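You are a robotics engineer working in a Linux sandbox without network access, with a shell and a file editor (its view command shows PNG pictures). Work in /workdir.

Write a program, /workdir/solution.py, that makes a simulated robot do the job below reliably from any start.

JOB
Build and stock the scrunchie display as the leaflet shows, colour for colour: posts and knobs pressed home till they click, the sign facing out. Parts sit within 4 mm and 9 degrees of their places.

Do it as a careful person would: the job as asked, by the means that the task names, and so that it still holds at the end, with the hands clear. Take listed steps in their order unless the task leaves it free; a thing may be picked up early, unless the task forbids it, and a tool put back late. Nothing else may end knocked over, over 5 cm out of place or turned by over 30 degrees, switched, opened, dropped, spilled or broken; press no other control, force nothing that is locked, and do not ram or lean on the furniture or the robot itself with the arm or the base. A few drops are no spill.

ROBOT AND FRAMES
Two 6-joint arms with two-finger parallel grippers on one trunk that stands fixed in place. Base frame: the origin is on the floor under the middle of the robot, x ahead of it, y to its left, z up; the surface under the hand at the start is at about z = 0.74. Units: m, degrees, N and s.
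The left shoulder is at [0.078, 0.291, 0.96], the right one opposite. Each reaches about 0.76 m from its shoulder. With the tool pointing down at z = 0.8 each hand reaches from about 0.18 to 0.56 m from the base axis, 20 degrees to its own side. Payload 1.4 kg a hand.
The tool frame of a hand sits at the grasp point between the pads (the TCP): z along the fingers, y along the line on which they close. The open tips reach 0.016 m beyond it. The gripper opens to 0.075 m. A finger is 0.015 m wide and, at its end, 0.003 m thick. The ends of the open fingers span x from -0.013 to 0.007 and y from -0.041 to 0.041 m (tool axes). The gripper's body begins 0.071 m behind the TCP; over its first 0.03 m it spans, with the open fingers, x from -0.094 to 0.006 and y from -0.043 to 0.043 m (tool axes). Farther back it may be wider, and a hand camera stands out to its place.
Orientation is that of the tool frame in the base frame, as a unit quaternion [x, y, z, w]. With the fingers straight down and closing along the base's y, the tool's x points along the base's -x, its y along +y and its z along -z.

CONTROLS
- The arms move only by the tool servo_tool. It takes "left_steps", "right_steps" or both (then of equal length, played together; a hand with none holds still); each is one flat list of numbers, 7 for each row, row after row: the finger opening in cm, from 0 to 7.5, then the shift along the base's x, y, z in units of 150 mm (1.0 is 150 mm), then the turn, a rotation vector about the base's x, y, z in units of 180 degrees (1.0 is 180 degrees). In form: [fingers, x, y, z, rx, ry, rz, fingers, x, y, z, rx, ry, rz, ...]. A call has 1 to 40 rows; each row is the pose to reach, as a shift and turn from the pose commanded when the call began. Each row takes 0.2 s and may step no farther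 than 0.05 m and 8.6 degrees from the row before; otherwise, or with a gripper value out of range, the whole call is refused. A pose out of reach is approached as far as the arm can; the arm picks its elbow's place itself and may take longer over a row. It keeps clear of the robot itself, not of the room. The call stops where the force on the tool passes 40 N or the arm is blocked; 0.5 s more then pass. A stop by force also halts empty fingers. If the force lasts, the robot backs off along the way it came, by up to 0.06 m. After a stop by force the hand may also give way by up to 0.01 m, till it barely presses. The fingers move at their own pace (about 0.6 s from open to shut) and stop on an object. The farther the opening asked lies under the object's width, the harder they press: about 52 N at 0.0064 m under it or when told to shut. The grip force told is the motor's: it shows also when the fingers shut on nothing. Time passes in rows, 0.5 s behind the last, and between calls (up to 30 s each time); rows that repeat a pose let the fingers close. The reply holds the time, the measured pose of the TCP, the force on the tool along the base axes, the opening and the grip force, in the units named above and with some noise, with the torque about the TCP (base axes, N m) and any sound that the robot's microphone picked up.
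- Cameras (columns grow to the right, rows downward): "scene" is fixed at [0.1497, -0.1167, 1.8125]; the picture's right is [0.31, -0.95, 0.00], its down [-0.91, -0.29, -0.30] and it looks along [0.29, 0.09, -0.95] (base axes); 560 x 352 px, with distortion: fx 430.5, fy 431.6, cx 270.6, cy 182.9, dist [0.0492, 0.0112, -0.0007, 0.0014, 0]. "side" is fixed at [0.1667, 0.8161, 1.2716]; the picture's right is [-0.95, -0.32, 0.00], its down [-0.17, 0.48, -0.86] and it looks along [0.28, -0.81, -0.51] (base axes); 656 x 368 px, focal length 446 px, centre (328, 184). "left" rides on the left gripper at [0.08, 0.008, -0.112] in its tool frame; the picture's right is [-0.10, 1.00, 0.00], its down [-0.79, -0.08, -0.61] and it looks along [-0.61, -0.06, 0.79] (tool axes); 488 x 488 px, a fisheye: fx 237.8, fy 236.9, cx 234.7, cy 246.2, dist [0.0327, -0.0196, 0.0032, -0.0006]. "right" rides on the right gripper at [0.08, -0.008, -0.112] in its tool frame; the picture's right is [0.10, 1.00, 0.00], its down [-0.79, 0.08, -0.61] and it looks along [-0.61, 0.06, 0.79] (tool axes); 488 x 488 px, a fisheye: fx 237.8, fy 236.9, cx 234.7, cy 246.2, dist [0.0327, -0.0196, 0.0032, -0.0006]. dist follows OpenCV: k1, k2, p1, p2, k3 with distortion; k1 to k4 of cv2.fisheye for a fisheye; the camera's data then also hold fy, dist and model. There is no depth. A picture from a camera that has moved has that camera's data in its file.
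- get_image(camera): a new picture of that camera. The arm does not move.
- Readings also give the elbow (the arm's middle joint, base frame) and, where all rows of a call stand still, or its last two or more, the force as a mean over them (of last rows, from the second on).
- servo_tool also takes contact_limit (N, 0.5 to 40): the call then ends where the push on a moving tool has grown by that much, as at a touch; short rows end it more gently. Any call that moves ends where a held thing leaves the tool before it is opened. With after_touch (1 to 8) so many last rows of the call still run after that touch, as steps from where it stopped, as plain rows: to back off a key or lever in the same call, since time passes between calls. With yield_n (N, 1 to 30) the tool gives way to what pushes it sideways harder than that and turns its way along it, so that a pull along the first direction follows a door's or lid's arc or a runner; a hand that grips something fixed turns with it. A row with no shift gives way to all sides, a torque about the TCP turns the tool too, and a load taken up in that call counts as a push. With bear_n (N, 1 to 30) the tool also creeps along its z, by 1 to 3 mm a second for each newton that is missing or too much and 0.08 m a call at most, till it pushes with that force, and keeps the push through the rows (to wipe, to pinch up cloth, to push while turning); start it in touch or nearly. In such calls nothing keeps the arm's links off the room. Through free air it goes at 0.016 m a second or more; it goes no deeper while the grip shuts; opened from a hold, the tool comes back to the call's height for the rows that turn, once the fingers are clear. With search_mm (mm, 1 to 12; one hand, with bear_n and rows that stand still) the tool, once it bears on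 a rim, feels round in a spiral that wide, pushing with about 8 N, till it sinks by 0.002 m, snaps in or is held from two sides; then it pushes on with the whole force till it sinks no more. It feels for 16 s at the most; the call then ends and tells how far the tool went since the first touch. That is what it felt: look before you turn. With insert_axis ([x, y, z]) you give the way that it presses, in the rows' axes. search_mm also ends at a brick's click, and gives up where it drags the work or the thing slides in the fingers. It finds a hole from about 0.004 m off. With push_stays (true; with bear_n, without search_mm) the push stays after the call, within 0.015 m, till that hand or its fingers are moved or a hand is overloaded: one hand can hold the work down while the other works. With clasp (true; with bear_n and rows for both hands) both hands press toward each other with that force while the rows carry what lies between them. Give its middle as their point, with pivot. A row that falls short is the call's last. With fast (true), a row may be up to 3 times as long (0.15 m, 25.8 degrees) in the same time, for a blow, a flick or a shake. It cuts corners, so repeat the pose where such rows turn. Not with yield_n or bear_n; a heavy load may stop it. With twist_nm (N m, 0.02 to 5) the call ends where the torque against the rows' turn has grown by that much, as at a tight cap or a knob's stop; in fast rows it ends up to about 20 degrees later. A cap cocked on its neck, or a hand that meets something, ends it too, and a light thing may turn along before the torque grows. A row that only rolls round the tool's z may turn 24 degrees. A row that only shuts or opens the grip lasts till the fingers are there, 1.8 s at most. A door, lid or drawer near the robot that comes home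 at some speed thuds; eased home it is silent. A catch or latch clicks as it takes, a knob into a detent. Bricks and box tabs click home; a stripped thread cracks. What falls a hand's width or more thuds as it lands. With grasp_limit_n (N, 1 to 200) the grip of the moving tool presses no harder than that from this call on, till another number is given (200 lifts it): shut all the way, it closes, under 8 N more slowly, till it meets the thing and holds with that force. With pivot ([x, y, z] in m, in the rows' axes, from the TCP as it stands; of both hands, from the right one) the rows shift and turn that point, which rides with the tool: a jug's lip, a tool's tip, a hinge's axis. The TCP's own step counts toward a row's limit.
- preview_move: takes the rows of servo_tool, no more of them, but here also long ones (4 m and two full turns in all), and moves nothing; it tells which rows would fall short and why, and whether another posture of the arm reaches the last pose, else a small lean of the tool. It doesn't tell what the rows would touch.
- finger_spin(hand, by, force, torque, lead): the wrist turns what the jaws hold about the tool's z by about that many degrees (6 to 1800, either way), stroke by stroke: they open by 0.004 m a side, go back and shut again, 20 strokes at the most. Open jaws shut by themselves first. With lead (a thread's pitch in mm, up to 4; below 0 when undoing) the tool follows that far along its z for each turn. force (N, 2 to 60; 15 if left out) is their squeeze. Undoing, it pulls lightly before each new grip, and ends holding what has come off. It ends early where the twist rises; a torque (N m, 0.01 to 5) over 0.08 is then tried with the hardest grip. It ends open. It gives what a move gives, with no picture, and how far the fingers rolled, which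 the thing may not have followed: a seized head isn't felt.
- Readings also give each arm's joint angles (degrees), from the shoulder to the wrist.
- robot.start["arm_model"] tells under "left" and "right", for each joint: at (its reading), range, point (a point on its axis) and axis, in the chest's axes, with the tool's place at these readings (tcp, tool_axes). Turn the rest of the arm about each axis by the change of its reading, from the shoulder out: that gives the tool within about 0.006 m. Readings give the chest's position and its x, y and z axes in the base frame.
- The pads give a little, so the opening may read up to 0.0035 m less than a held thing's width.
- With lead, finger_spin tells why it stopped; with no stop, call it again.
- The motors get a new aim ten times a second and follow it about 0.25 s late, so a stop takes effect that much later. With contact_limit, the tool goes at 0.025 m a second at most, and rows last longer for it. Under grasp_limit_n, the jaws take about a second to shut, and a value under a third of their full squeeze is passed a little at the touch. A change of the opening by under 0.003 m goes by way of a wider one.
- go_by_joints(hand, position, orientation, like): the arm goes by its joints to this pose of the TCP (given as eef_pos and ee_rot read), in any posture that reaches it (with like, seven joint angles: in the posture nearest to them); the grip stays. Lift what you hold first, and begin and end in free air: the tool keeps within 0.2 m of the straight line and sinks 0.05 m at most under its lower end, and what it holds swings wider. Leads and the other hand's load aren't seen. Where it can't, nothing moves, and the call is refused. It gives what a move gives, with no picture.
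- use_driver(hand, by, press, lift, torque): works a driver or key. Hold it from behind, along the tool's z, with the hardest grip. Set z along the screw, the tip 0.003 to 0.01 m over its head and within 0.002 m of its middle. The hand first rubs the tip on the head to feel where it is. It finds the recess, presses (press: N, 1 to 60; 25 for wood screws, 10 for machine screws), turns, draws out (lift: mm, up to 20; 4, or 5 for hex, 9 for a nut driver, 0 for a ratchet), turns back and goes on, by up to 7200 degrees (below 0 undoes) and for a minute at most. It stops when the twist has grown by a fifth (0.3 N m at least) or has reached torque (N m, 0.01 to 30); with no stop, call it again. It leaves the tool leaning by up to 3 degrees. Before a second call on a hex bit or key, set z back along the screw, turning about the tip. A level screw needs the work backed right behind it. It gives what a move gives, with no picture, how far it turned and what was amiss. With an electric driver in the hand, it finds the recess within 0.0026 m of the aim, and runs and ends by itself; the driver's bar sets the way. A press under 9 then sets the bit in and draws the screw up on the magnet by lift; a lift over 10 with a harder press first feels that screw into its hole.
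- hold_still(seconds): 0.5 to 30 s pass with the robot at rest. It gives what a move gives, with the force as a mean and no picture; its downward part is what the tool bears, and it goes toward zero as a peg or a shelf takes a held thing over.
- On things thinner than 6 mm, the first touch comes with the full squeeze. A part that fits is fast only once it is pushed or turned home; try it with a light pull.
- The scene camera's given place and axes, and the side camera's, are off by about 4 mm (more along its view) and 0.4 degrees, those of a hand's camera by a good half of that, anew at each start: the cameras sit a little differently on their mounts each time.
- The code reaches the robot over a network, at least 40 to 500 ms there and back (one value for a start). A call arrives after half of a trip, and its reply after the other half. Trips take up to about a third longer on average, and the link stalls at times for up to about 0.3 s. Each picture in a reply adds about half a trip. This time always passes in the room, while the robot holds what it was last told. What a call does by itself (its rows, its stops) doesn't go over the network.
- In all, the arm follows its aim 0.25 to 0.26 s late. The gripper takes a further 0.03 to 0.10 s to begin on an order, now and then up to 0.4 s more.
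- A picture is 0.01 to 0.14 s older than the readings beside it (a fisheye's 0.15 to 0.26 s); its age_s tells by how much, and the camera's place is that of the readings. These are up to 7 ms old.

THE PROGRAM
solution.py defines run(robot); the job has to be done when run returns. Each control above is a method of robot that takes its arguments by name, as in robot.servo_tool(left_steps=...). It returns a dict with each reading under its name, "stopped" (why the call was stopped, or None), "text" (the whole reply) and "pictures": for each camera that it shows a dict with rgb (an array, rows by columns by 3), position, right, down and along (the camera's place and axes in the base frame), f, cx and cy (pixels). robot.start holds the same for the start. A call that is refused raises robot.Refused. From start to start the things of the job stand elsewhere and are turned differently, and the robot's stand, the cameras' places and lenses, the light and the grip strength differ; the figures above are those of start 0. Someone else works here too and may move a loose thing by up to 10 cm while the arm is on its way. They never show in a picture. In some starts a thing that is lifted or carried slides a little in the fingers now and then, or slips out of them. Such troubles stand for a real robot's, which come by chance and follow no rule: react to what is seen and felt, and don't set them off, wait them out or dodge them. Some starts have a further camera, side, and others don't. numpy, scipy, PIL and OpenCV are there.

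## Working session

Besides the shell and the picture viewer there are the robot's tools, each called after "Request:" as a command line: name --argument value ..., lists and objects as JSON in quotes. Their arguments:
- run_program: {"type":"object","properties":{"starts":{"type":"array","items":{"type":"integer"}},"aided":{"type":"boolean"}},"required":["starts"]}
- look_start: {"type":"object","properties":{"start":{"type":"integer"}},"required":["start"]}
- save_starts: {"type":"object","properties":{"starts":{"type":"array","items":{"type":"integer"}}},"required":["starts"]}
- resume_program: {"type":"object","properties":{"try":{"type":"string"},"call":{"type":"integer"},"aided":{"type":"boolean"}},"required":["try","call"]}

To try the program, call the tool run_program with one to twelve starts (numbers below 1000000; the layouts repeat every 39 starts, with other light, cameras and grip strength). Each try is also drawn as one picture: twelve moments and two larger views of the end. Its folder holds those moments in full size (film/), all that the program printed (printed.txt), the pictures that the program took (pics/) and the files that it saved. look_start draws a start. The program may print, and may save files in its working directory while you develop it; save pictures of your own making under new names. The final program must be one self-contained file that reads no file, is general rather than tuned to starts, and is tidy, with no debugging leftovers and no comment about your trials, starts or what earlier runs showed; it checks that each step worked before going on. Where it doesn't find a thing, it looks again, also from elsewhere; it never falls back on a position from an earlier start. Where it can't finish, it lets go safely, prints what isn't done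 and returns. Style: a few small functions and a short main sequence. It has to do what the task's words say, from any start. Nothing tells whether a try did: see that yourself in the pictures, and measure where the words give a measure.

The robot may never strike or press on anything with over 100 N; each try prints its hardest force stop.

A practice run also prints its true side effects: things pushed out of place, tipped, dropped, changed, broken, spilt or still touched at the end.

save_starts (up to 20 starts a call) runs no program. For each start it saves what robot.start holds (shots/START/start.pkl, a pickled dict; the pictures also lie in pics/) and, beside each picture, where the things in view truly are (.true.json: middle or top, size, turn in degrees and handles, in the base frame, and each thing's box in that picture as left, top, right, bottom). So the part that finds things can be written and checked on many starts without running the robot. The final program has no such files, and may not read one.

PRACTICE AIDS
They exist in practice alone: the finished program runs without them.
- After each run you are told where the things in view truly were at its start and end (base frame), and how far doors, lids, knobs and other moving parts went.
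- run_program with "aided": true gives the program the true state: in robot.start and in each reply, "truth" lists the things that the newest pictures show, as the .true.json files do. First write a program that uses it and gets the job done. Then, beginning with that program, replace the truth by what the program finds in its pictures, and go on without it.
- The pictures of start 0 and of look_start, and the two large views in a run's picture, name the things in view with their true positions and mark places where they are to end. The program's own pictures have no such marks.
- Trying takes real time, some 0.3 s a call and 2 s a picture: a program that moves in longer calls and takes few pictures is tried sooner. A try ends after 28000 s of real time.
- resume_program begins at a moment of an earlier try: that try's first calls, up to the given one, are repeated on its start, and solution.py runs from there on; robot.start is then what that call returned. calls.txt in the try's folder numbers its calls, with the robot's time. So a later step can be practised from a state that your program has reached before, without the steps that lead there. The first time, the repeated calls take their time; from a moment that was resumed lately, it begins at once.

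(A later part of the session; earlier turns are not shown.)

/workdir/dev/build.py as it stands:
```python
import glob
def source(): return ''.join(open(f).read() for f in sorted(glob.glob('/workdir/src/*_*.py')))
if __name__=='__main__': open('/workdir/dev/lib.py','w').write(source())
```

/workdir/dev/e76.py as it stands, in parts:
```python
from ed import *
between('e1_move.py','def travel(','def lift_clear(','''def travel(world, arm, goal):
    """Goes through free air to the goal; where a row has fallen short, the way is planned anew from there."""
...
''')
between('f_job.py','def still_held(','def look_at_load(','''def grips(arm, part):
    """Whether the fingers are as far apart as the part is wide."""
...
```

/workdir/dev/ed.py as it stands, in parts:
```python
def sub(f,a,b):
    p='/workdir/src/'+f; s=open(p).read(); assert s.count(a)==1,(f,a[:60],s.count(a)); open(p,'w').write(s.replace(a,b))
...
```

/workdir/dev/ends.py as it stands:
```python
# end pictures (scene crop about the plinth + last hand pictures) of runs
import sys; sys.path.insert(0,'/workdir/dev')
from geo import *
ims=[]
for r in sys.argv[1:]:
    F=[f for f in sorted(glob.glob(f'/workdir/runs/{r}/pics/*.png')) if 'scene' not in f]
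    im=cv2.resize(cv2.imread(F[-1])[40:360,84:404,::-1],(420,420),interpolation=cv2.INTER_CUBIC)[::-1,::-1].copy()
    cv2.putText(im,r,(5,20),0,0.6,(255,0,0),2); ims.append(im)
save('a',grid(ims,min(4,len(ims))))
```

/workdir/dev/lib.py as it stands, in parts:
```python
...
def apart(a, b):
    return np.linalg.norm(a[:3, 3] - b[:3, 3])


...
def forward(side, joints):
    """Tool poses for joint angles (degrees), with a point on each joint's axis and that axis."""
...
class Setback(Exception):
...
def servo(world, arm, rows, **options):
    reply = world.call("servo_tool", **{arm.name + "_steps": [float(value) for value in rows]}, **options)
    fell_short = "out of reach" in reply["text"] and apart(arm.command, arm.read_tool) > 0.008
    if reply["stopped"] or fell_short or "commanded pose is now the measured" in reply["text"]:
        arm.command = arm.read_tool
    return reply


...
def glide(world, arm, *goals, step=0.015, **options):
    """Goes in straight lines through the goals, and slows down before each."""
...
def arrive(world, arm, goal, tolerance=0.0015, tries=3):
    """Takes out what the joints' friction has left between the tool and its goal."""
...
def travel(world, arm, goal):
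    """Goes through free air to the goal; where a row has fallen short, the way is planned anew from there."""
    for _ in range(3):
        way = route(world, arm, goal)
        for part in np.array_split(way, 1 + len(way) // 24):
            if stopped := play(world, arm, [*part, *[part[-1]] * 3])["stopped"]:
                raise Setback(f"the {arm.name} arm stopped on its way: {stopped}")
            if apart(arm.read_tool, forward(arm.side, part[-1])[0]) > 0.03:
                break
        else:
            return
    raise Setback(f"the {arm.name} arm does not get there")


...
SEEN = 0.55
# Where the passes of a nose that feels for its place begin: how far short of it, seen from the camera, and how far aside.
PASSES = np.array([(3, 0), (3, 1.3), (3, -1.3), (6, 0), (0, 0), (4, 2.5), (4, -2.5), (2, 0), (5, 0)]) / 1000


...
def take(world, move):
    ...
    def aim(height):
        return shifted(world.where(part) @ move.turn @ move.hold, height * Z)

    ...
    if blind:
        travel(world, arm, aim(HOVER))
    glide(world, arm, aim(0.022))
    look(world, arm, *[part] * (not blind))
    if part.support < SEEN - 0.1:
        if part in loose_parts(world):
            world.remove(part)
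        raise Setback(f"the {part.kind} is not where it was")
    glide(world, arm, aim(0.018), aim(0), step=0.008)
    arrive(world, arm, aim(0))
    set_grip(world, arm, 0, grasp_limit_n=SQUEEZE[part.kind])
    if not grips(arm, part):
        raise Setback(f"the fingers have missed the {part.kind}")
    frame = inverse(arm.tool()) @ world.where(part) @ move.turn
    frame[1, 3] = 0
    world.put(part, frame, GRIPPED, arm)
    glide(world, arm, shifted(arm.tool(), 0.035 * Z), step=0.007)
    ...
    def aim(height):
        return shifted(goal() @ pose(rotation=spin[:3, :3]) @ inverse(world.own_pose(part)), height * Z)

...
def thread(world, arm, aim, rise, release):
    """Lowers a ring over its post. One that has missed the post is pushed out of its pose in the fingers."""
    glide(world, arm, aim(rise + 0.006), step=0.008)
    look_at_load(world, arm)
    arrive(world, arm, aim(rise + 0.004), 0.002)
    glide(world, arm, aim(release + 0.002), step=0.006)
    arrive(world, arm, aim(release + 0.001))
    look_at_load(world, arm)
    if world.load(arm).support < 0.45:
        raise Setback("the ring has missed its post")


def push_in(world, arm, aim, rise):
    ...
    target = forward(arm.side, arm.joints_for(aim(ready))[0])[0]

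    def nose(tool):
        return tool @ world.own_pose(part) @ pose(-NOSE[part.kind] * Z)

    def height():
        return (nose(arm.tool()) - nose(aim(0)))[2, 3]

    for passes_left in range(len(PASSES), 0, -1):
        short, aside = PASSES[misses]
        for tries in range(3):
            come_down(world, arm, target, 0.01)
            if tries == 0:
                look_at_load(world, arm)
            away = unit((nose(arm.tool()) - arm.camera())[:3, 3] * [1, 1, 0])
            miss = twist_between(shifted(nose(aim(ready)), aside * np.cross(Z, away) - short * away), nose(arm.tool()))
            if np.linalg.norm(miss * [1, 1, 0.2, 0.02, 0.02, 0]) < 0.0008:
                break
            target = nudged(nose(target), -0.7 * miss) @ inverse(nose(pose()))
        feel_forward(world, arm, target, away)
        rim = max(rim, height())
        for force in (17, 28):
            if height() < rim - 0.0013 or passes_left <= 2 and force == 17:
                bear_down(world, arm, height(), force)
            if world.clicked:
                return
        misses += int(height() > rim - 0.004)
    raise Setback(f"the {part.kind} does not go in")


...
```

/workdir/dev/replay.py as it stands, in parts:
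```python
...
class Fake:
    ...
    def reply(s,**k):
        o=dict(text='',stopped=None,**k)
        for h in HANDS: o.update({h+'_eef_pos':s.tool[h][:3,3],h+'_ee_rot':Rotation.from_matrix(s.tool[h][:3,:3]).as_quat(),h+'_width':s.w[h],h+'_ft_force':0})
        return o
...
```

View /workdir/tmp/a.png

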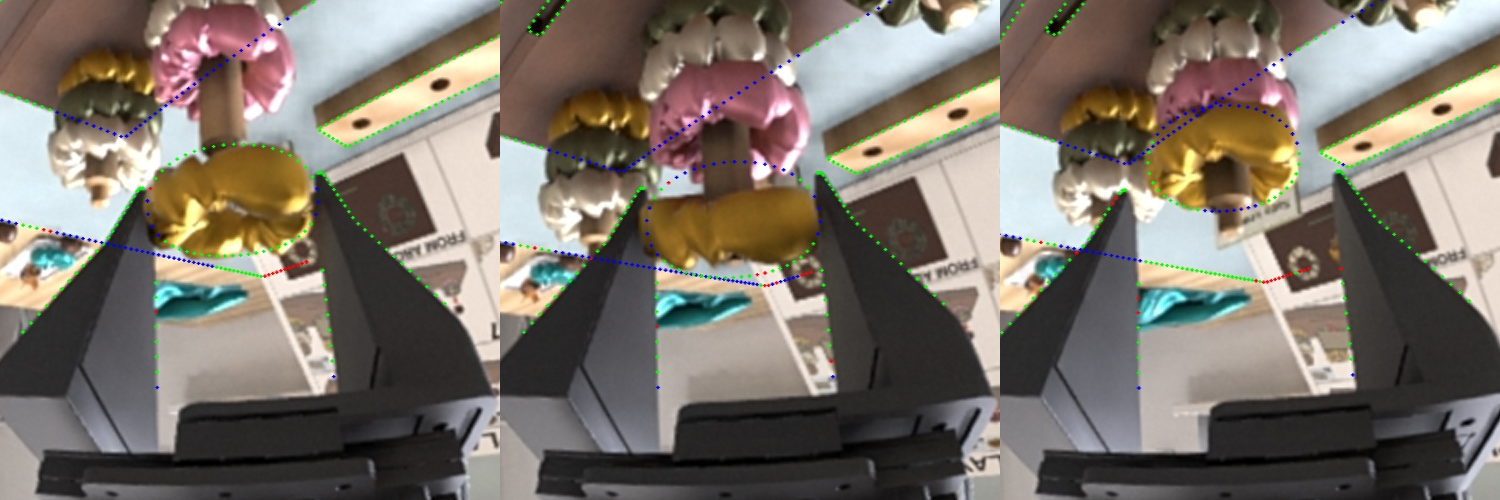

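```bash
cd /workdir; grep -H "MISS" runs/0{28,29,30,31,32,33,35,36,37,38,39}*/trace.txt 2>/dev/null | cut -c6-150 | head -60; grep -h "out of reach" runs/0{2,3}*/trace.txt | cut -c1-330 | tail -12
```

```text
031_start24/trace.txt: 89   MISS [-2. -0. -5.] [-2. -0. -5.]
031_start24/trace.txt:123   MISS [-1.  3. -4.] [-1.  3. -4.]
031_start24/trace.txt:276   MISS [-2.  0. -6.] [-2.  0. -6.]
031_start24/trace.txt:296   MISS [-2.  1.  5.] [-2.  1.  5.]
031_start24/trace.txt:352   MISS [-2. -1. -7.] [-2. -1. -7.]
031_start24/trace.txt:368   MISS [2. 1. 8.] [2. 1. 8.]
031_start25/trace.txt: 99   MISS [-1.  1. -6.] [-1.  1. -6.]
031_start25/trace.txt:152   MISS [-0.  3. -4.] [-0.  3. -4.]
032_start63/trace.txt: 81   MISS [-1.  2. -5.] [-1.  2. -5.]
032_start63/trace.txt: 96   MISS [ -3.   2. -16.] [ -3.   2. -15.]
032_start63/trace.txt:111   MISS [260.  79. 123.] [255.  81. 107.]
032_start63/trace.txt:116   MISS [-5.  0. -7.] [-5.  0. -8.]
032_start63/trace.txt:167   MISS [-1.  0. -6.] [-1.  0. -6.]
032_start63/trace.txt:290   MISS [ 4.  0. -6.] [ 4.  0. -6.]
032_start63/trace.txt:323   MISS [-2. -2.  4.] [-2. -2.  4.]
032_start63/trace.txt:326   MISS [ 5. -1.  7.] [ 5. -1.  7.]
032_start63/trace.txt:341   MISS [-6. -2. -2.] [-6. -2. -2.]
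032_start63/trace.txt:357   MISS [ 3.  4. -2.] [ 3.  4. -2.]
032_start63/trace.txt:373   MISS [-5.  2. -0.] [-5.  2. -0.]
032_start63/trace.txt:389   MISS [ 3. -2. -7.] [ 3. -2. -7.]
032_start63/trace.txt:404   MISS [-1.  1.  7.] [-1.  1.  7.]
032_start63/trace.txt:423   MISS [-2. -5.  1.] [-2. -5.  1.]
032_start63/trace.txt:446   MISS [-4.  2. -3.] [-4.  2. -3.]
032_start63/trace.txt:458   MISS [ 3. -2.  5.] [ 3. -2.  5.]
032_start63/trace.txt:530   MISS [-2.  1. -5.] [-2.  1. -5.]
032_start63/trace.txt:609   MISS [1. 2. 5.] [1. 2. 5.]
032_start64/trace.txt:225   MISS [-1.  2. -6.] [-1.  2. -5.]
032_start64/trace.txt:281   MISS [ 3. -3.  3.] [ 3. -3.  3.]
032_start64/trace.txt:485   MISS [6. 0. 2.] [6. 0. 2.]
032_start64/trace.txt:514   MISS [-4. -1. -5.] [-4. -1. -5.]
032_start64/trace.txt:520   MISS [ 4.  1. 15.] [ 3.  1. 11.]
032_start64/trace.txt:537   MISS [-2. -0. -8.] [-2. -0. -8.]
033_start25/trace.txt: 34   MISS travel [ 1. -1.  0.] j [-13.  18.  99.  44.  91.   1.] dj [ 0.   0.2 -0.2 -0.1  0.3  0. ] F [0.1, 0.0, 0.6]
033_start25/trace.txt: 35   MISS travel [1. 1. 0.] j [24. 41. 89. 16. 91.  3.] dj [ 0.   0.2 -0.3  0.   0.   0. ] F [-1.5, -1.1, 0.5]
033_start25/trace.txt: 38   MISS travel [ 0. -0.  0.] j [ 16.  67.  37.  51.  58. -69.] dj [-0.   0.6 -1.3  0.9  0.1  0.1] F [5.3, 2.0, 1.2]
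033_start25/trace.txt: 41   MISS take [-1.  2. -3.] j [ 16.  69.  42.  45.  58. -69.] dj [ 0.1  0.4 -0.  -0.1 -0.2 -0.1] F [-1.0, -0.2, 0.4]
033_start25/trace.txt: 44   MISS take [-2. -1. -2.] j [ 16.  70.  45.  41.  59. -69.] dj [ 0.1 -0.1  0.6 -0.1  0.4  0.2] F [-1.1, 0.0, 0.5]
033_start25/trace.txt: 45   MISS arrive [-1. -1. -3.] j [ 16.  70.  43.  42.  58. -69.] dj [ 0.   0.5 -0.6  0.8  0.3 -0. ] F [-4.8, -1.0, 0.2]
033_start25/trace.txt: 47   MISS take [-0.  1. -5.] j [ 16.  68.  40.  49.  57. -68.] dj [ 0.2  0.3  0.3 -0.6  0.3 -0.2] F [2.9, 1.4, -1.1]
033_start25/trace.txt: 51   MISS travel [-2. -1. -4.] j [ 50.  52.  73.  29.  64. -28.] dj [ 0.1  0.2  0.4 -0.2  0.1  0. ] F [-1.3, -0.9, -0.1]
033_start25/trace.txt: 54   MISS touch_down [ 3.  2. 20.] j [ 51.  52.  76.  23.  64. -28.] dj [-0.3 -2.  -0.6  1.5 -0.6 -0.1] F [-1.7, -2.9, 5.6
033_start25/trace.txt: 55   MISS touch_down [0. 0. 1.] j [ 50.  52.  77.  22.  64. -28.] dj [-0.1 -0.1  0.1 -0.2 -0.1  0.1] F [1.6, 0.4, 0.9]
033_start25/trace.txt: 57   MISS let_go [ 1. -1.  0.] j [ 50.  49.  74.  29.  64. -29.] dj [-0.2  0.1 -0.3  0.4 -0.1 -0.2] F [0.5, 0.5, -0.7]
033_start25/trace.txt: 58   MISS travel [-1. -3. -2.] j [ 64.  35.  85.  37. 103.  25.] dj [-0.1  0.1 -0.   0.7  0.1  0. ] F [1.5, 0.9, -0.4]
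033_start25/trace.txt: 62   MISS travel [-1. -1. -1.] j [ 7. 16. 97. 54. 97. 12.] dj [-0.1  0.1  0.1  0.1 -0.  -0.1] F [0.6, 0.9, -0.7]
033_start25/trace.txt: 63   MISS travel [ 0.  2. -1.] j [-49.  -4. 108.  71.  91.  -1.] dj [0.4 0.1 0.1 0.3 0.1 0.6] F [1.4, -0.1, 0.3]
033_start25/trace.txt: 64   MISS travel [-1. -0. -2.] j [ 19.   0. 139.  21.  88.   1.] dj [-0.   0.1  0.3 -0.4 -0.   0.3] F [-0.3, 0.7, 1.1]
033_start25/trace.txt: 67   MISS travel [ 0.  0. -1.] j [  0.  15. 124.  41.  49. -87.] dj [-0.   0.1 -0.  -0.   0.2  0.1] F [-1.0, -0.6, -0.7]
033_start25/trace.txt: 70   MISS take [-1.  0. -1.] j [ -0.  18. 127.  35.  48. -88.] dj [-0.1  0.1  0.3 -0.2 -0.  -0.3] F [-0.4, -0.7, 0.4]
033_start25/trace.txt: 73   MISS take [-2.  0. -2.] j [ -0.  22. 128.  29.  49. -88.] dj [-0.   0.1  0.3 -0.1  0.2 -0.2] F [-1.3, -0.1, 1.2]
033_start25/trace.txt: 74   MISS arrive [ 1. -0.  1.] j [ -0.  22. 128.  30.  48. -87.] dj [-0.  -0.1 -0.3  0.1 -0.2  0.2] F [1.1, 0.0, -1.5]
033_start25/trace.txt: 75   MISS arrive [-2. -0. -2.] j [ -0.  22. 129.  29.  48. -88.] dj [ 0.   0.1  0.4 -0.4 -0.1 -0.1] F [0.1, 0.3, 1.7]
033_start25/trace.txt: 76   MISS arrive [0. 0. 1.] j [ -0.  22. 128.  30.  48. -87.] dj [-0.   0.  -0.3  0.4 -0.   0.2] F [0.3, -0.1, -1.2]
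033_start25/trace.txt: 78   MISS take [ 1. -1.  1.] j [ -0.  16. 125.  38.  49. -87.] dj [ 0.  -0.1  0.  -0.1 -0.2 -0.1] F [-1.0, 0.3, -0.6]
033_start25/trace.txt: 82   MISS travel [-1.  2. -2.] j [ 11.  39.  86.  46.  49. -74.] dj [-0.2 -0.   0.4 -0.1 -0.  -0.4] F [0.3, -0.1, 1.7]
033_start25/trace.txt: 85   MISS touch_down [-1.  0. 10.] j [ 11.  39.  91.  40.  50. -73.] dj [ 0.1 -1.3 -0.5  1.5  0.1  0.3] F [-1.0, -0.1, 5.2
033_start25/trace.txt: 86   MISS touch_down [0. 0. 1.] j [ 11.  39.  91.  40.  49. -73.] dj [-0.1 -0.1 -0.   0.  -0.1 -0.1] F [0.0, 0.7, 1.1]
033_start25/trace.txt: 87   MISS slot_in [2. 0. 1.] j [  8.  40.  89.  41.  43. -75.] dj [ 0.  -0.2  0.  -0.4  0.3 -0.1] F [-0.4, 0.1, 0.1]
033_start25/trace.txt: 90   MISS come_down [-1. -0.  5.] j [  8.  41.  89.  40.  42. -75.] dj [ 0.1 -0.7 -0.   0.6  0.2  0.1] F [-0.5, 0.2, 3.0]
033_start25/trace.txt: 91   MISS come_down [-1.  0. -2.] j [  8.  42.  90.  39.  42. -75.] dj [ 0.  -0.1  0.6 -0.6  0.2  0.2] F [1.2, -0.3, 0.8]
110    text ["left hand out of reach, approached as far as the arm can: row 4 (row 4: the arm can't take that pose from this posture; short by 0.004 m and 0.0 degrees)"]
385    text ["left hand out of reach, approached as far as the arm can: row 1 (row 1: the arm can't take that pose from this posture; short by 0.0 m and 4.0 degrees)"]
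```

```bash
cd /workdir; grep -H "MISS" runs/0{35,36,37,38,39}*/trace.txt 2>/dev/null | cut -c6-90 | head -30; cat dev/ed.py; cat src/d2_find.py | head -150
```

```text
039_start119/trace.txt:291   MISS arrive [ 3. -1.  6.] j [ 3. 52. 80. 18. 91.  0.] dj
039_start119/trace.txt:292   MISS arrive [ 4. -2.  8.] j [ 3. 52. 81. 17. 91.  0.] dj
039_start119/trace.txt:502   MISS travel [-0. -1. -6.] j [22. 37. 92. 23. 89. -4.] dj
039_start119/trace.txt:509   MISS take [-1. -0. -7.] j [ 17.  61.  51.  54.  62. -74.
039_start119/trace.txt:539   MISS take [-1. -2. -6.] j [ 58.  54.  72.  64.  95. -36.
039_start119/trace.txt:549   MISS travel [-1. -1. -7.] j [ 31.  60.  48.  69.  79. 10
039_start153/trace.txt: 25   MISS travel [-3. -0. -6.] j [ 36.  30.  81.  66.  91. -2
039_start153/trace.txt:116   MISS arrive [-3.  2. -7.] j [29. 51. 75. 17. 90. -3.] dj
039_start153/trace.txt:144   MISS arrive [-6.  1.  1.] j [  8.  15. 142.   6.  90.  -
039_start153/trace.txt:145   MISS arrive [-7.  2.  2.] j [  8.  15. 142.   6.  90.  -
039_start153/trace.txt:239   MISS travel [-5.  1. -5.] j [44. 42. 71. 49. 90. -4.] dj
039_start153/trace.txt:380   MISS arrive [ 4. -4. 14.] j [48. 33. 92. 18. 95.  2.] dj
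039_start153/trace.txt:381   MISS arrive [ 5. -5. 18.] j [48. 33. 92. 18. 95.  3.] dj
039_start153/trace.txt:382   MISS arrive [ 7. -6. 21.] j [48. 33. 91. 18. 95.  2.] dj
039_start153/trace.txt:389   MISS travel [-13.  11. -30.] j [ -6.   9. 107.  40.  91.
039_start153/trace.txt:390   MISS travel [ -9.  10. -29.] j [-60.  -5. 115.  58.  89.
039_start153/trace.txt:391   MISS travel [-10.  12. -27.] j [-60.  -5. 114.  58.  89.
039_start153/trace.txt:441   MISS arrive [-3. -2.  5.] j [-10.  60.  65.  52.  97. -8
039_start153/trace.txt:442   MISS arrive [-4. -3.  7.] j [-10.  61.  64.  53.  97. -8
039_start153/trace.txt:443   MISS arrive [-4. -4.  8.] j [-10.  61.  64.  53.  97. -8
039_start153/trace.txt:535   MISS travel [-5. -2. -9.] j [26. 45. 80. 38. 95. 16.] dj
039_start153/trace.txt:538   MISS take [-4. -3. -7.] j [26. 47. 82. 33. 95. 16.] dj [
039_start153/trace.txt:546   MISS take [-1. -3. -6.] j [26. 47. 80. 37. 95. 15.] dj [
039_start153/trace.txt:573   MISS travel [-1. -1. -6.] j [ 25.  21.  99.  43.  87. -1
039_start153/trace.txt:619   MISS travel [ 0.  0. -6.] j [ 47.  40.  82.  55.  90. -4
def sub(f,a,b):
    p='/workdir/src/'+f; s=open(p).read(); assert s.count(a)==1,(f,a[:60],s.count(a)); open(p,'w').write(s.replace(a,b))
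def between(f,a,b,new):
    p='/workdir/src/'+f; s=open(p).read(); i=s.index(a); j=s.index(b,i+1) if b else len(s); open(p,'w').write(s[:i]+new+s[j:])


# ---------------------------------------------------------------- finding things

# Colours as warmth, greenness and brightness (logarithms), counted from the mat's colour in the same picture.
TINT = np.array([[1, 0, -1], [-0.5, 1, -0.5], [1 / 3, 1 / 3, 1 / 3]], np.float32)
RING_TINTS = {"pink": (0.36, -0.24, -0.25), "gold": (1.05, 0.24, -0.48), "green": (0.32, 0.1, -0.75),
              "cream": (0.21, -0.01, -0.08), "teal": (-1.0, 0.4, -0.6), "red": (1.1, -0.7, -0.9)}
WALNUT, PALE_WOOD = (0.48, -0.075, -0.8), (0.44, 0.02, -0.1)
CELL = 0.002


def ramp(values, low, high):
    return np.float32(np.clip((values - low) / (high - low), 0, 1))


def tints_of(picture):
    return np.log(picture["rgb"].astype(np.float32) + 12) @ TINT.T


def unlike(tints, tint, shade=0.3):
    """Distance between colours; about 1 is the spread of one material under changing light."""
    tint = np.float32(tint)
    return np.linalg.norm((tints - tint) / (np.float32([0.1, 0.04, shade]) + 0.15 * abs(tint)), axis=-1)


def lattice(*axes):
    return np.stack(np.meshgrid(*axes, indexing="ij"), -1).squeeze()


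class PlanView:
    """A picture redrawn as seen from above, for what lies at the given height."""

    def __init__(self, world, name, picture, height, centre=(0.5, 0), half=(0.4, 0.72)):
        camera, mat = world.camera(name, picture), world.where(world.one("mat"))
        hidden, tints = world.hidden(name, picture), tints_of(picture)
        page = lattice([-1], *[np.linspace(-1, 1, 6)] * 2).reshape(-1, 3) * LEAFLET_HALF
        cover(hidden, project(picture, camera, place(mat @ LEAFLET_ON_MAT, page)))
        pixels = project(picture, camera, place(mat, lattice(np.linspace(-1, 0.25, 60), np.linspace(-1, 1, 120), [1]) * MAT_HALF))
        seen = sample(tints, pixels)[sample(hidden, pixels, 1) == 0]
        seen = seen[seen[:, 0] <= np.median(seen[:, 0])]
        tints -= np.median(seen[seen[:, 2] >= np.median(seen[:, 2])], 0)

        self.points = lattice(*[np.arange(mid - reach, mid + reach, CELL) for mid, reach in zip(centre, half)], [height])
        pixels, local = project(picture, camera, self.points), place(inverse(mat), self.points)
        self.tints = sample(tints, pixels)
        self.shows = np.float32((sample(hidden, pixels, 1) == 0) & ~behind_stand(self.points, camera))
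        self.on_mat = np.all(abs(local[..., :2]) < MAT_HALF[:2], -1)
        self.on_table = (local[..., 0] > -MAT_HALF[0] - 0.015) & (unit(camera[:3, 3] - self.points)[..., 2] > 0.6)
        self.bare = ramp(np.where(self.on_mat, unlike(self.tints, (0, 0, -0.15), 0.5), unlike(self.tints, PALE_WOOD, 0.5)), 2, 1.2)

    def at(self, image, points):
        return sample(image, (points[None, :, 1::-1] - self.points[0, 0, 1::-1]) / CELL)[0]

    def likeness(self, tint):
        return ramp(unlike(self.tints, tint), 2.2, 1.2)

    def around(self, image, radius, count=16):
        """For every cell, the values on a circle round it."""
        return np.stack([cv2.warpAffine(image, np.float32([[1, 0, -y], [0, 1, -x]]), image.shape[1::-1])
                         for x, y, _ in spokes(count) * radius / CELL])

    def peaks(self, score, least, radius):
        """The scores and cells, best first, where the score peaks and a thing of this radius is in full view."""
        whole = cv2.erode(self.shows, np.ones((int(1.6 * radius / CELL) | 1,) * 2)) * self.on_table
        score = cv2.GaussianBlur(score, (0, 0), 1.0)
        top = (score > least) & (whole > 0) & (score >= cv2.dilate(score, np.ones((int(2 * radius / CELL) | 1,) * 2)))
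        return sorted(((score[cell], cell) for cell in zip(*np.nonzero(top))), reverse=True)

    def best_pose(self, score, patches, yaws):
        """Where, and how well, a pattern of weighted rectangles (centre, half sizes, weight) fits a score."""
        reach = max(np.linalg.norm(np.abs(centre) + half) for centre, half, _ in patches) // CELL + 1
        cells, fits = lattice(*[np.arange(-reach, reach + 1) * CELL] * 2), []
        for yaw in yaws:
            masks = [np.all(abs(cells @ turn(Z, yaw)[:2, :2] - centre) < half, -1) for centre, half, _ in patches]
            kernel = np.float32(sum(patch[2] * mask / mask.sum() for patch, mask in zip(patches, masks)))
            fit = cv2.filter2D((score - 0.5) * self.shows, -1, kernel, borderType=cv2.BORDER_CONSTANT)
            fits.append((fit.max(), pose(self.points.reshape(-1, 3)[fit.argmax()], turn(Z, yaw))))
        return max(fits, key=lambda entry: entry[0])


def block_pattern(half, rim):
    """A rectangle against the band round it; a perfect fit scores 1."""
    inner, outer = np.prod(half[:2]), np.prod(half[:2] + rim)
    return [((0, 0), half[:2], 1 + inner / (outer - inner)), ((0, 0), half[:2] + rim, -outer / (outer - inner))]


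def find_mat(view):
    """The mat lies along the table's near edge: wood beside it, and none on it or beyond that edge."""
    near, side = MAT_HALF[:2]
    patches = [(RACK_ON_MAT[:2, 3], RACK_HALF[1::-1], 0.6)]
    for way in (1, -1):
        patches += [((0.12 - near, way * (side + 0.015)), (0.13, 0.015), 0.5), ((0.12 - near, way * (side - 0.015)), (0.13, 0.015), -0.5),
                    ((0.02 - near, way * (side + 0.04)), (0.03, 0.04), 0.25), ((-0.04 - near, way * (side + 0.04)), (0.03, 0.04), -0.25),
                    (RACK_ON_MAT[:2, 3] + [0.028 * way, 0], (0.01, RACK_HALF[0]), -0.3)]
    wood = ramp(view.tints[..., 0], 0.18, 0.32) * ramp(view.tints[..., 2], -0.7, -0.4)
    return view.best_pose(wood, patches, np.arange(-6, 6.1, 1.5))


def find_plinth(view):
    """The plinth is the large block of dark wood; its slot and holes tell its front from its back."""
    fit, frame = view.best_pose(view.likeness(WALNUT), block_pattern(PLINTH_HALF, 0.015), np.arange(0, 180, 4))
    dark = np.array([[x, HOLE_Y, 0] for x in HOLE_X.values()] + [[x, SLOT_Y, 0] for x in np.linspace(-0.035, 0.035, 5)])
    depth = cv2.erode(view.tints[..., 2], np.ones((5, 5)))
    return fit, min((frame, frame @ pose(rotation=turn(Z, 180))), key=lambda way: view.at(depth, place(way, dark)).sum())


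def find_rings(view):
    """Scrunchies: pleats all the way round, one colour, a hole, and bare ground about them."""
    slopes = np.dstack([cv2.Sobel(view.tints[..., 2], -1, *order, scale=1 / 8) for order in ((0, 1), (1, 0))])
    pleats = abs(np.einsum("kijc,kc->kij", view.around(slopes, 0.0175, 36), np.float32(np.cross(Z, spokes(36))[:, :2])))
    pleats = np.sort(pleats.reshape(6, 6, *view.shows.shape).mean(1), 0)[:3].mean(0)
    weights = np.float32([1, 2.5, 0.5])
    soft = cv2.GaussianBlur(view.tints, (0, 0), 1.0) * weights
    tube = view.around(soft, 0.018)
    tint = tube.mean(0)
    mottle = np.linalg.norm((tube - tint)[..., :2], axis=-1).mean(0)
    rim = np.sort(np.linalg.norm(view.around(soft, 0.034) - tint, axis=-1), 0)[2:8].mean(0)
    score = np.sqrt(pleats) * (rim + 0.3 * np.linalg.norm(soft - tint, axis=-1)) / (mottle + 0.1)
    misfits = np.stack([unlike(tint / weights, known) for known in RING_TINTS.values()], -1)
    score *= ramp(view.around(view.bare, 0.038).mean(0), 0.3, 0.75) * ramp(misfits.min(-1), 3, 1.5)
    return [(sure, view.points[cell], "ring", list(RING_TINTS)[misfits[cell].argmin()])
            for sure, cell in view.peaks(score, 0.2, RING_R)]


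def find_knobs(view):
    """Knobs: small round patches of dark wood that stand out from the ground on every side."""
    soft = cv2.GaussianBlur(view.tints, (0, 0), 1.0)
    inside = view.around(soft, 0.007).mean(0)
    outside = view.around(soft, 0.02)
    rim = np.sort(outside[..., 2] - inside[..., 2] + abs(outside[..., 0] - inside[..., 0]), 0)[1:6].mean(0)
    wood = np.maximum(view.likeness(WALNUT), ramp(view.tints[..., 2], -0.9, -1.3) * ramp(view.tints[..., 1], 0.05, -0.03))
    score = ramp(rim, 0.1, 0.7) * view.around(wood, 0.0095).mean(0)
    score *= ramp(view.around(view.bare, 0.022).mean(0), 0.3, 0.7)
    return [(sure, view.points[cell], "knob", None) for sure, cell in view.peaks(score, 0.27, KNOB_R)]


def find_clutter(view):
    """Poses and half sizes of the larger things that stand on the table beside the mat."""
    other = np.uint8((view.bare < 0.5) & (view.shows > 0) & view.on_table & ~view.on_mat)
    other = cv2.morphologyEx(cv2.morphologyEx(other, cv2.MORPH_CLOSE, np.ones((5, 5))), cv2.MORPH_OPEN, np.ones((29, 29)))
    boxes = [cv2.minAreaRect(shape) for shape in cv2.findContours(other, cv2.RETR_EXTERNAL, cv2.CHAIN_APPROX_SIMPLE)[0]]
    return [(pose(view.points[round(row), round(column)] * [1, 1, 0] + TABLE_Z * Z, turn(Z, -angle)),
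             np.array([long * CELL / 2, wide * CELL / 2, 0.025])) for (column, row), (wide, long), angle in boxes]
```

```bash
cd /workdir/dev; python - <<'E'
from ed import *
sub('f_job.py','''# Where the passes of a nose that feels for its place begin: how far short of it, seen from the camera, and how far aside.
PASSES = np.array([(3, 0), (3, 1.3), (3, -1.3), (6, 0), (0, 0), (4, 2.5), (4, -2.5), (2, 0), (5, 0)]) / 1000
''','''# Where the passes of a nose that feels for its place begin (mm): how far short of it, seen from the camera, and how far aside.
PASSES = {"post": [(1, 0), (1, -1.5), (1, 1.5), (3, 0), (-1, 0), (3, -2.5), (3, 2.5), (0, 0), (2, 0)],
          "knob": [(3, 0), (3, 1.3), (3, -1.3), (6, 0), (0, 0), (4, 2.5), (4, -2.5), (2, 0), (5, 0)]}
''')
sub('f_job.py','''    for passes_left in range(len(PASSES), 0, -1):
        short, aside = PASSES[misses]
''','''    for passes_left in range(len(PASSES[part.kind]), 0, -1):
        short, aside = np.array(PASSES[part.kind][misses]) / 1000
''')
sub('f_job.py','''            if height() < rim - 0.0013 or passes_left <= 2 and force == 17:
''','''            if height() < rim - 0.0013 or force == 17 and (part.kind == "post" or passes_left <= 2):
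''')
sub('f_job.py','''    glide(world, arm, aim(0.018), aim(0), step=0.008)''','''    glide(world, arm, aim(0.018), aim(0), step=0.005)''')
sub('f_job.py','''    arrive(world, arm, aim(release + 0.001))''','''    arrive(world, arm, aim(release + 0.001), tries=1)''')
sub('e1_move.py','''            if apart(arm.read_tool, forward(arm.side, part[-1])[0]) > 0.03:
                break
''','''            if apart(arm.read_tool, forward(arm.side, part[-1])[0]) > 0.015:
                arm.command = arm.read_tool
                break
''')
sub('e1_move.py','''    fell_short = "out of reach" in reply["text"] and apart(arm.command, arm.read_tool) > 0.008
''','''    fell_short = any(float(gap) > 0.006 for gap in re.findall(r"short by ([\\d.]+) m", reply["text"]))
''')
E
python build.py; grep -n "fell_short" lib.py; grep -h "short by" ../runs/*/trace.txt | cut -c1-260 | sort | uniq | head -20
```

```text
1004:    fell_short = any(float(gap) > 0.006 for gap in re.findall(r"short by ([\d.]+) m", reply["text"]))
1005:    if reply["stopped"] or fell_short or "commanded pose is now the measured" in reply["text"]:
 54    text ["right hand out of reach, approached as far as the arm can: row 2 (row 2: the arm would meet the robot's body; short by 0.01 m and 0.0 degrees)"]
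 54    text ["right hand out of reach, approached as far as the arm can: row 3 (row 3: the arm would meet the robot's body; short by 0.025 m and 0.0 degrees)"]
 55    text ["right hand out of reach, approached as far as the arm can: row 3 (row 3: the arm would meet the robot's body; short by 0.023 m and 0.0 degrees)"]
110    text ["left hand out of reach, approached as far as the arm can: row 4 (row 4: the arm can't take that pose from this posture; short by 0.004 m and 0.0 degrees)"]
385    text ["left hand out of reach, approached as far as the arm can: row 1 (row 1: the arm can't take that pose from this posture; short by 0.0 m and 4.0 degrees)"]
```

```bash
cd /workdir/dev; python - <<'E'
from ed import *
sub('e1_move.py','''    fell_short = any(float(gap) > 0.006 for gap in re.findall(r"short by ([\\d.]+) m", reply["text"]))
''','''    fell_short = "out of reach" in reply["text"] and apart(arm.command, arm.read_tool) > 0.008
''')
E
python build.py; cat ../solution.py
```

```text
import sys; sys.path.insert(0,'/workdir/dev'); from full import run
```

Request:
run_program --starts '[87,116]'

```text
start 87: the program ran to its end; ended at 977 s after 545 calls; force stops 0; side effects: none; picture: runs/040_start87/film.png
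truly, at the start (base frame, m): display plinth middle [0.43, 0.074, 0.766], turned 36.0 degrees; pink sample scrunchie middle [0.453, 0.267, 0.762], turned 33.0 degrees; green sample scrunchie middle [0.629, -0.302, 0.762], turned -26.0 degrees; green sample scrunchie middle [0.4, 0.434, 0.75], turned -76.0 degrees; cream sample scrunchie middle [0.335, -0.304, 0.762], turned -18.0 degrees; pink sample scrunchie middle [0.57, 0.409, 0.756], turned 72.0 degrees; gold sample scrunchie middle [0.395, -0.096, 0.762], turned 158.0 degrees; gold sample scrunchie middle [0.35, 0.255, 0.762], turned 109.0 degrees; green sample scrunchie middle [0.469, -0.345, 0.757], turned -100.0 degrees; cream sample scrunchie middle [0.616, 0.317, 0.762], turned 122.0 degrees; name sign middle [0.617, -0.095, 0.778], turned -90.0 degrees; short post middle [0.617, 0.07, 0.79], turned -90.0 degrees; post knob middle [0.306, -0.148, 0.764], turned -170.0 degrees; tall post middle [0.617, 0.01, 0.81], turned -90.0 degrees; post knob middle [0.364, -0.191, 0.764], turned -49.0 degrees; medium post middle [0.617, 0.13, 0.8], turned -90.0 degrees
truly, at the end (base frame, m): display plinth middle [0.43, 0.074, 0.766], turned 37.0 degrees; pink sample scrunchie middle [0.356, 0.038, 0.79], turned -51.0 degrees; green sample scrunchie middle [0.484, 0.135, 0.809], turned 15.0 degrees; green sample scrunchie middle [0.355, 0.04, 0.809], turned 150.0 degrees; cream sample scrunchie middle [0.485, 0.134, 0.829], turned -2.0 degrees; pink sample scrunchie middle [0.42, 0.088, 0.829], turned -49.0 degrees; gold sample scrunchie middle [0.422, 0.088, 0.848], turned 175.0 degrees; gold sample scrunchie middle [0.484, 0.134, 0.79], turned 106.0 degrees; green sample scrunchie middle [0.421, 0.086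, 0.79], turned 50.0 degrees; cream sample scrunchie middle [0.421, 0.087, 0.809], turned 88.0 degrees; name sign middle [0.451, 0.044, 0.792], turned 36.0 degrees; short post middle [0.356, 0.039, 0.798], turned -122.0 degrees; post knob middle [0.356, 0.039, 0.837], turned -165.0 degrees; tall post middle [0.42, 0.087, 0.818], turned -91.0 degrees; post knob middle [0.42, 0.087, 0.877], turned -22.0 degrees; medium post middle [0.485, 0.135, 0.808], turned -99.0 degrees
calls 545 real 1529

start 116: the program ran to its end; ended at 1025 s after 570 calls; force stops 1, the hardest at 40 N; side effects: none; picture: runs/040_start116/film.png
truly, at the start (base frame, m): display plinth middle [0.393, 0.003, 0.766], turned 65.0 degrees; pink sample scrunchie middle [0.319, 0.316, 0.762], turned -15.0 degrees; green sample scrunchie middle [0.245, -0.233, 0.762], turned 51.0 degrees; green sample scrunchie middle [0.37, 0.199, 0.762], turned 95.0 degrees; cream sample scrunchie middle [0.253, -0.324, 0.762], turned -113.0 degrees; pink sample scrunchie middle [0.464, 0.284, 0.762], turned -105.0 degrees; gold sample scrunchie middle [0.242, -0.023, 0.762], turned 170.0 degrees; gold sample scrunchie middle [0.224, 0.348, 0.762], turned 113.0 degrees; green sample scrunchie middle [0.499, -0.313, 0.762], turned -13.0 degrees; cream sample scrunchie middle [0.312, 0.409, 0.753], turned -180.0 degrees; name sign middle [0.521, -0.098, 0.778], turned -89.0 degrees; short post middle [0.518, 0.067, 0.79], turned -89.0 degrees; post knob middle [0.52, -0.194, 0.764], turned -7.0 degrees; tall post middle [0.519, 0.007, 0.81], turned -89.0 degrees; post knob middle [0.245, -0.096, 0.764], turned -62.0 degrees; medium post middle [0.517, 0.127, 0.8], turned -89.0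 degrees
truly, at the end (base frame, m): display plinth middle [0.393, 0.003, 0.766], turned 65.0 degrees; pink sample scrunchie middle [0.379, 0.009, 0.829], turned -80.0 degrees; green sample scrunchie middle [0.413, 0.082, 0.809], turned 10.0 degrees; green sample scrunchie middle [0.378, 0.011, 0.79], turned 76.0 degrees; cream sample scrunchie middle [0.378, 0.01, 0.809], turned -5.0 degrees; pink sample scrunchie middle [0.345, -0.061, 0.79], turned -172.0 degrees; gold sample scrunchie middle [0.411, 0.083, 0.79], turned 102.0 degrees; gold sample scrunchie middle [0.379, 0.01, 0.848], turned 33.0 degrees; green sample scrunchie middle [0.344, -0.063, 0.809], turned -8.0 degrees; cream sample scrunchie middle [0.413, 0.082, 0.829], turned 74.0 degrees; name sign middle [0.427, -0.013, 0.792], turned 65.0 degrees; short post middle [0.345, -0.062, 0.798], turned -134.0 degrees; post knob middle [0.345, -0.062, 0.837], turned 27.0 degrees; tall post middle [0.379, 0.01, 0.818], turned -105.0 degrees; post knob middle [0.379, 0.01, 0.877], turned -98.0 degrees; medium post middle [0.412, 0.083, 0.808], turned -106.0 degrees
calls 570 real 1660
```

```bash
cd /workdir; python dev/ends.py 040_start87 040_start116; for r in 040_start87 040_start116; do echo $r; grep -E "come_down|feel_forward|bear_down|plan_move (post|knob|sign)|stopped [a-z].*heard|PRINT|MISS" runs/$r/trace.txt | grep -v "contact_limit.*snap" | cut -c1-110 | awk '/come_down/{last=$0;next} {if(last){print last; last=""} print}' ; done
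```

```text
040_start87
 34 plan_move post short at [0.621 0.07  0.772] cost 2.6 left tilt 45 direct
 54 come_down [-0.6  0.6  4.4] rot [ 0.1 -0.1 -0.2] pass 0
 55 feel_forward [-1.2  0.9 -8.2] rot [-0.3 -0.5 -0.4] pass 0
 56 bear_down [ -1.1  -0.6 -17.2] rot [-0.8 -0.9 -0.5] pass 0
 60 plan_move post tall at [0.621 0.01  0.772] cost 1.8 left tilt 45 direct
 78 come_down [-1.1  0.6  4.6] rot [ 0.1  0.2 -0.1] pass 0
 79 feel_forward [ 1.1 -0.9 -1.4] rot [-0.7 -0.8 -0.1] pass 0
 80   servo left {'contact_limit': 17} stopped the commanded pose now lies on the  heard None w 0.0141 F [0.0,
 80 bear_down [-0.  -0.5 -1.7] rot [-0.8 -1.1 -0.2] pass 0
 81 bear_down [  1.7  -1.8 -18.2] rot [-1.4 -1.8 -0.5] pass 0
 85 plan_move post medium at [0.621 0.13  0.772] cost 1.7 left tilt 35 direct
 93   MISS arrive [-2.  1. -6.] j [16. 54. 70. 19. 88.  2.] dj [-0.   0.6 -0.1  0.4  0.1  0.2] F [0.4, 0.3, -1
105 come_down [-1.2  0.3  2.5] rot [0.1 0.3 0.1] pass 0
106 feel_forward [-1.3  0.7 -2.3] rot [-0.1 -0.4  0. ] pass 0
107 bear_down [ -1.2   0.6 -17.2] rot [-0.1 -0.5  0.2] pass 0
190   MISS arrive [-3.  2. -5.] j [21. 36. 81. 46. 92. 12.] dj [-0.1  0.2  0.7 -0.1 -0.2 -0. ] F [1.2, 0.2, -0
273   MISS arrive [ 4.  4. 21.] j [44. 53. 68. 15. 82. -7.] dj [-0.1 -1.8 -0.3 -0.1 -0.2  0.1] F [-4.0, -4.0, 
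397 plan_move knob None at [ 0.311 -0.148  0.764] cost 3.5 right tilt 15 direct
416 come_down [-1.7 -2.   4.8] rot [0.  0.2 0. ] pass 0
417 feel_forward [-0.6 -0.2 -7.2] rot [ 1.  -0.8  0.1] pass 0
418 bear_down [-0.8  0.5 -9.9] rot [ 1.6 -1.2  0.1] pass 0
422 plan_move knob None at [ 0.369 -0.191  0.763] cost 3.9 right tilt 30 direct
441 come_down [-0.9 -0.9  5.5] rot [-0.  -0.1  0.1] pass 0
442 feel_forward [ 0.2  0.4 -6.1] rot [ 1.3 -0.8 -0. ] pass 0
444 bear_down [  1.6   1.5 -10.6] rot [ 2.4 -1.9  0. ] pass 0
448 plan_move knob None at [ 0.663 -0.236  0.763] cost 5.4 right tilt 42 direct
449   MISS travel [ 2. -1. -9.] j [ 6. 56. 68. 15. 88. -2.] dj [-0.1  1.6 -1.2  0.2  0.1 -0.3] F [-0.2, -1.0, 
452   MISS take [ 1. -1. -8.] j [ 7. 59. 70. 10. 89. -1.] dj [-0.   1.2 -0.8 -0.1  0.3 -0.3] F [-0.3, -0.1, 1.
456   MISS arrive [6. 1. 1.] j [ 6. 60. 70.  7. 89. -1.] dj [ 0.   0.9 -1.4 -0.4 -0.  -0.1] F [0.2, 0.0, 1.4]
457   MISS arrive [8. 0. 1.] j [ 6. 60. 71.  6. 89. -1.] dj [-0.1  0.8 -1.  -1.5  0.1  0.1] F [0.7, 0.1, 1.0]
458   MISS arrive [9. 1. 1.] j [ 6. 60. 71.  7. 88. -1.] dj [ 0.   0.9 -1.  -1.8 -0.  -0.3] F [2.7, 0.3, 1.2]
460   MISS take [ 1. -1. -9.] j [ 6. 58. 69. 12. 89. -2.] dj [-0.1  1.5 -0.9 -0.1  0.1 -0.3] F [8.3, 0.9, -2.6
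463   MISS travel [ 1. -2. -9.] j [46. 52. 58. 29. 90.  1.] dj [-0.2  0.6  0.7 -0.6  0.  -0.4] F [-0.1, 0.2, -
470 come_down [-1.8 -2.2  3.9] rot [-0.  -0.1 -0.1] pass 0
471 feel_forward [ 1.2  0.6 -6.3] rot [ 1.3 -1.1  0. ] pass 0
472 bear_down [  0.5   2.5 -10.8] rot [ 2.2 -1.5 -0.1] pass 0
476 plan_move sign None at [ 0.622 -0.094  0.778] cost 13.1 right tilt 50 relay
488   MISS arrive [-1. -0. -6.] j [ 11.  71.  43.  46.  44. -73.] dj [ 0.   0.6  0.  -0.3  0.1  0.1] F [3.5, 0
506 plan_move sign None at [0.354 0.203 0.774] cost 3.0 left tilt 0 direct
040_start116
 34 plan_move post short at [0.518 0.061 0.772] cost 2.7 left tilt 45 direct
 55 come_down [-0.4  0.1  5.5] rot [ 0.2 -0.1  0. ] pass 0
 56 feel_forward [-0.1 -0.9 -1.4] rot [-1.  -0.6  0. ] pass 0
 57 bear_down [  0.2  -2.1 -16.9] rot [-1.8 -1.1 -0.4] pass 0
 61 plan_move post tall at [0.519 0.001 0.772] cost 1.7 left tilt 35 direct
 80 come_down [-0.5  1.1  4.7] rot [ 0.3 -0.1  0.1] pass 0
 81 feel_forward [-0.3  0.1 -7.6] rot [-0.7 -0.7  0.1] pass 0
 82 bear_down [ -0.5  -1.5 -17.7] rot [-0.9 -0.9 -0.1] pass 0
 86 plan_move post medium at [0.516 0.121 0.772] cost 1.7 left tilt 35 direct
107 come_down [-1.3  0.3  4.9] rot [ 0.1 -0.3  0.1] pass 0
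108 feel_forward [ 4.  -4.1 -0.7] rot [-1.4 -1.8 -0.2] pass 0
109   servo left {'contact_limit': 17} stopped the commanded pose now lies on the  heard None w 0.014 F [0.0, 
109 bear_down [ 5.2 -6.3 -0.1] rot [-2.  -2.4 -0.3] pass 0
114 come_down [-0.9 -0.2  4.2] rot [ 0.2 -0.   0.3] pass 1
115 feel_forward [ 3.6 -4.5 -0.4] rot [-1.5 -1.8  0.1] pass 1
116   servo left {'contact_limit': 17} stopped the commanded pose now lies on the  heard None w 0.014 F [-0.3,
116 bear_down [ 5.1 -6.   0.4] rot [-2.1 -2.3 -0.3] pass 1
121 come_down [-1.   0.8  4.9] rot [-0.2  0.1 -0.1] pass 2
122 feel_forward [ 7.1 -2.1 -0.2] rot [-1.3 -2.1  0.2] pass 2
123   servo left {'contact_limit': 17} stopped the commanded pose now lies on the  heard None w 0.014 F [-1.2,
123 bear_down [ 8.7 -4.2  0.5] rot [-1.8 -2.7  0. ] pass 2
128 come_down [-2.3  1.7  3.6] rot [-0.1  0.2 -0. ] pass 3
129 feel_forward [ 4.7 -1.4 -0.4] rot [-1.  -1.8  0.1] pass 3
130   servo left {'contact_limit': 17} stopped the commanded pose now lies on the  heard None w 0.014 F [-0.8,
130 bear_down [ 7.  -2.3  0.2] rot [-1.4 -2.6 -0.1] pass 3
135 come_down [-0.5  0.   4. ] rot [ 0.   0.3 -0.1] pass 4
136 feel_forward [ 7.8 -3.2 -0.1] rot [-1.  -1.9  0.1] pass 4
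137   servo left {'contact_limit': 17} stopped the commanded pose now lies on the  heard None w 0.014 F [0.3, 
137 bear_down [ 9.5 -5.7  0.7] rot [-1.6 -2.9  0. ] pass 4
142 come_down [-3.8  0.7  4.7] rot [ 0.2 -0.1  0.1] pass 5
143 feel_forward [ 2.8 -4.8 -0.4] rot [-1.4 -1.7  0.1] pass 5
144   servo left {'contact_limit': 17} stopped the commanded pose now lies on the  heard None w 0.014 F [0.3, 
144 bear_down [ 4.2 -5.9  0.3] rot [-1.7 -2.3 -0. ] pass 5
149 come_down [-1.8  3.6  4.7] rot [0.1 0.1 0.1] pass 6
150 feel_forward [ 5.  -0.  -0.2] rot [-1.3 -1.5  0.1] pass 6
151   servo left {'contact_limit': 17} stopped the commanded pose now lies on the  heard None w 0.014 F [0.5, 
151 bear_down [ 5.9 -1.4  0.4] rot [-1.6 -2.1  0. ] pass 6
156 come_down [0.2 0.7 5.2] rot [-0.1 -0.1 -0.1] pass 7
157 feel_forward [ 0.3  0.9 -6.5] rot [-0.6 -0.9  0.2] pass 7
158 bear_down [  0.7  -0.3 -17.1] rot [-0.9 -0.9  0. ] pass 7
198   MISS arrive [ 6. -2.  3.] j [ 18.  17. 145. -15.  88.   1.] dj [ 0.1 -0.1 -0.2 -1.1  0.1 -0.2] F [0.6, -
253   MISS arrive [-2. -1.  7.] j [ -2.  50.  83.  41.  80. -42.] dj [-0.1 -1.   0.2  1.   0.1  0.4] F [-3.0, 
389   MISS arrive [-5.  3.  3.] j [  4.  18. 147.  24. 100. -43.] dj [ 0.1 -0.4  0.1  1.4  0.9  0.1] F [0.6, -
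449 plan_move knob None at [ 0.523 -0.201  0.763] cost 3.5 right tilt 15 direct
468 come_down [-2.  -1.6  4.3] rot [ 0.1 -0.1 -0. ] pass 0
469 feel_forward [ 2.2  0.9 -1.9] rot [ 1.3 -1.4 -0. ] pass 0
470   servo right {'contact_limit': 17} stopped the commanded pose now lies on the  heard None w 0.0256 F [-1.
470 bear_down [-2.  -0.7 -2.4] rot [ 1.2 -0.8  0. ] pass 0
471   servo right {'contact_limit': 28} stopped the commanded pose now lies on the  heard None w 0.0256 F [0.5
471 bear_down [ -0.1  -0.8 -10. ] rot [ 1.3 -1.1  0. ] pass 0
475 come_down [-1.9 -1.9  4.6] rot [ 0.   0.1 -0.3] pass 0
476 feel_forward [-0.1 -0.7 -7.9] rot [ 1.  -1.1 -0.1] pass 0
477 bear_down [ -0.1   0.5 -10. ] rot [ 1.  -1.   0.1] pass 0
481 plan_move knob None at [ 0.246 -0.104  0.763] cost 3.7 right tilt 15 direct
500 come_down [-2.4 -2.4  2.7] rot [-0.2  0.1 -0.2] pass 0
501 feel_forward [-0.8 -1.  -8.2] rot [ 0.8 -0.7  0. ] pass 0
502 bear_down [-1.  -0.3 -9.3] rot [ 1.1 -1.1  0.2] pass 0
506 plan_move knob None at [ 0.383 -0.381  0.751] cost 4.5 right tilt 30 direct
517   servo right {'grasp_limit_n': 200} stopped adings are from after the stop); th heard None w 0.0254 F [0.
528 come_down [-2.2 -1.7  6.4] rot [-0.  -0.2  0.1] pass 0
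529 feel_forward [-0.5 -0.6 -6.8] rot [ 1.1 -0.8 -0.3] pass 0
530 bear_down [-0.3  0.1 -9.7] rot [ 2.  -1.5 -0.3] pass 0
534 plan_move sign None at [ 0.522 -0.104  0.778] cost 10.6 right tilt 10 direct
548   MISS take [-1. -0. -6.] j [ 25.  68.  32.  85. 100. 114.] dj [ 0.   1.8 -2.3  1.4 -0.   0.2] F [5.4, 2.8
```

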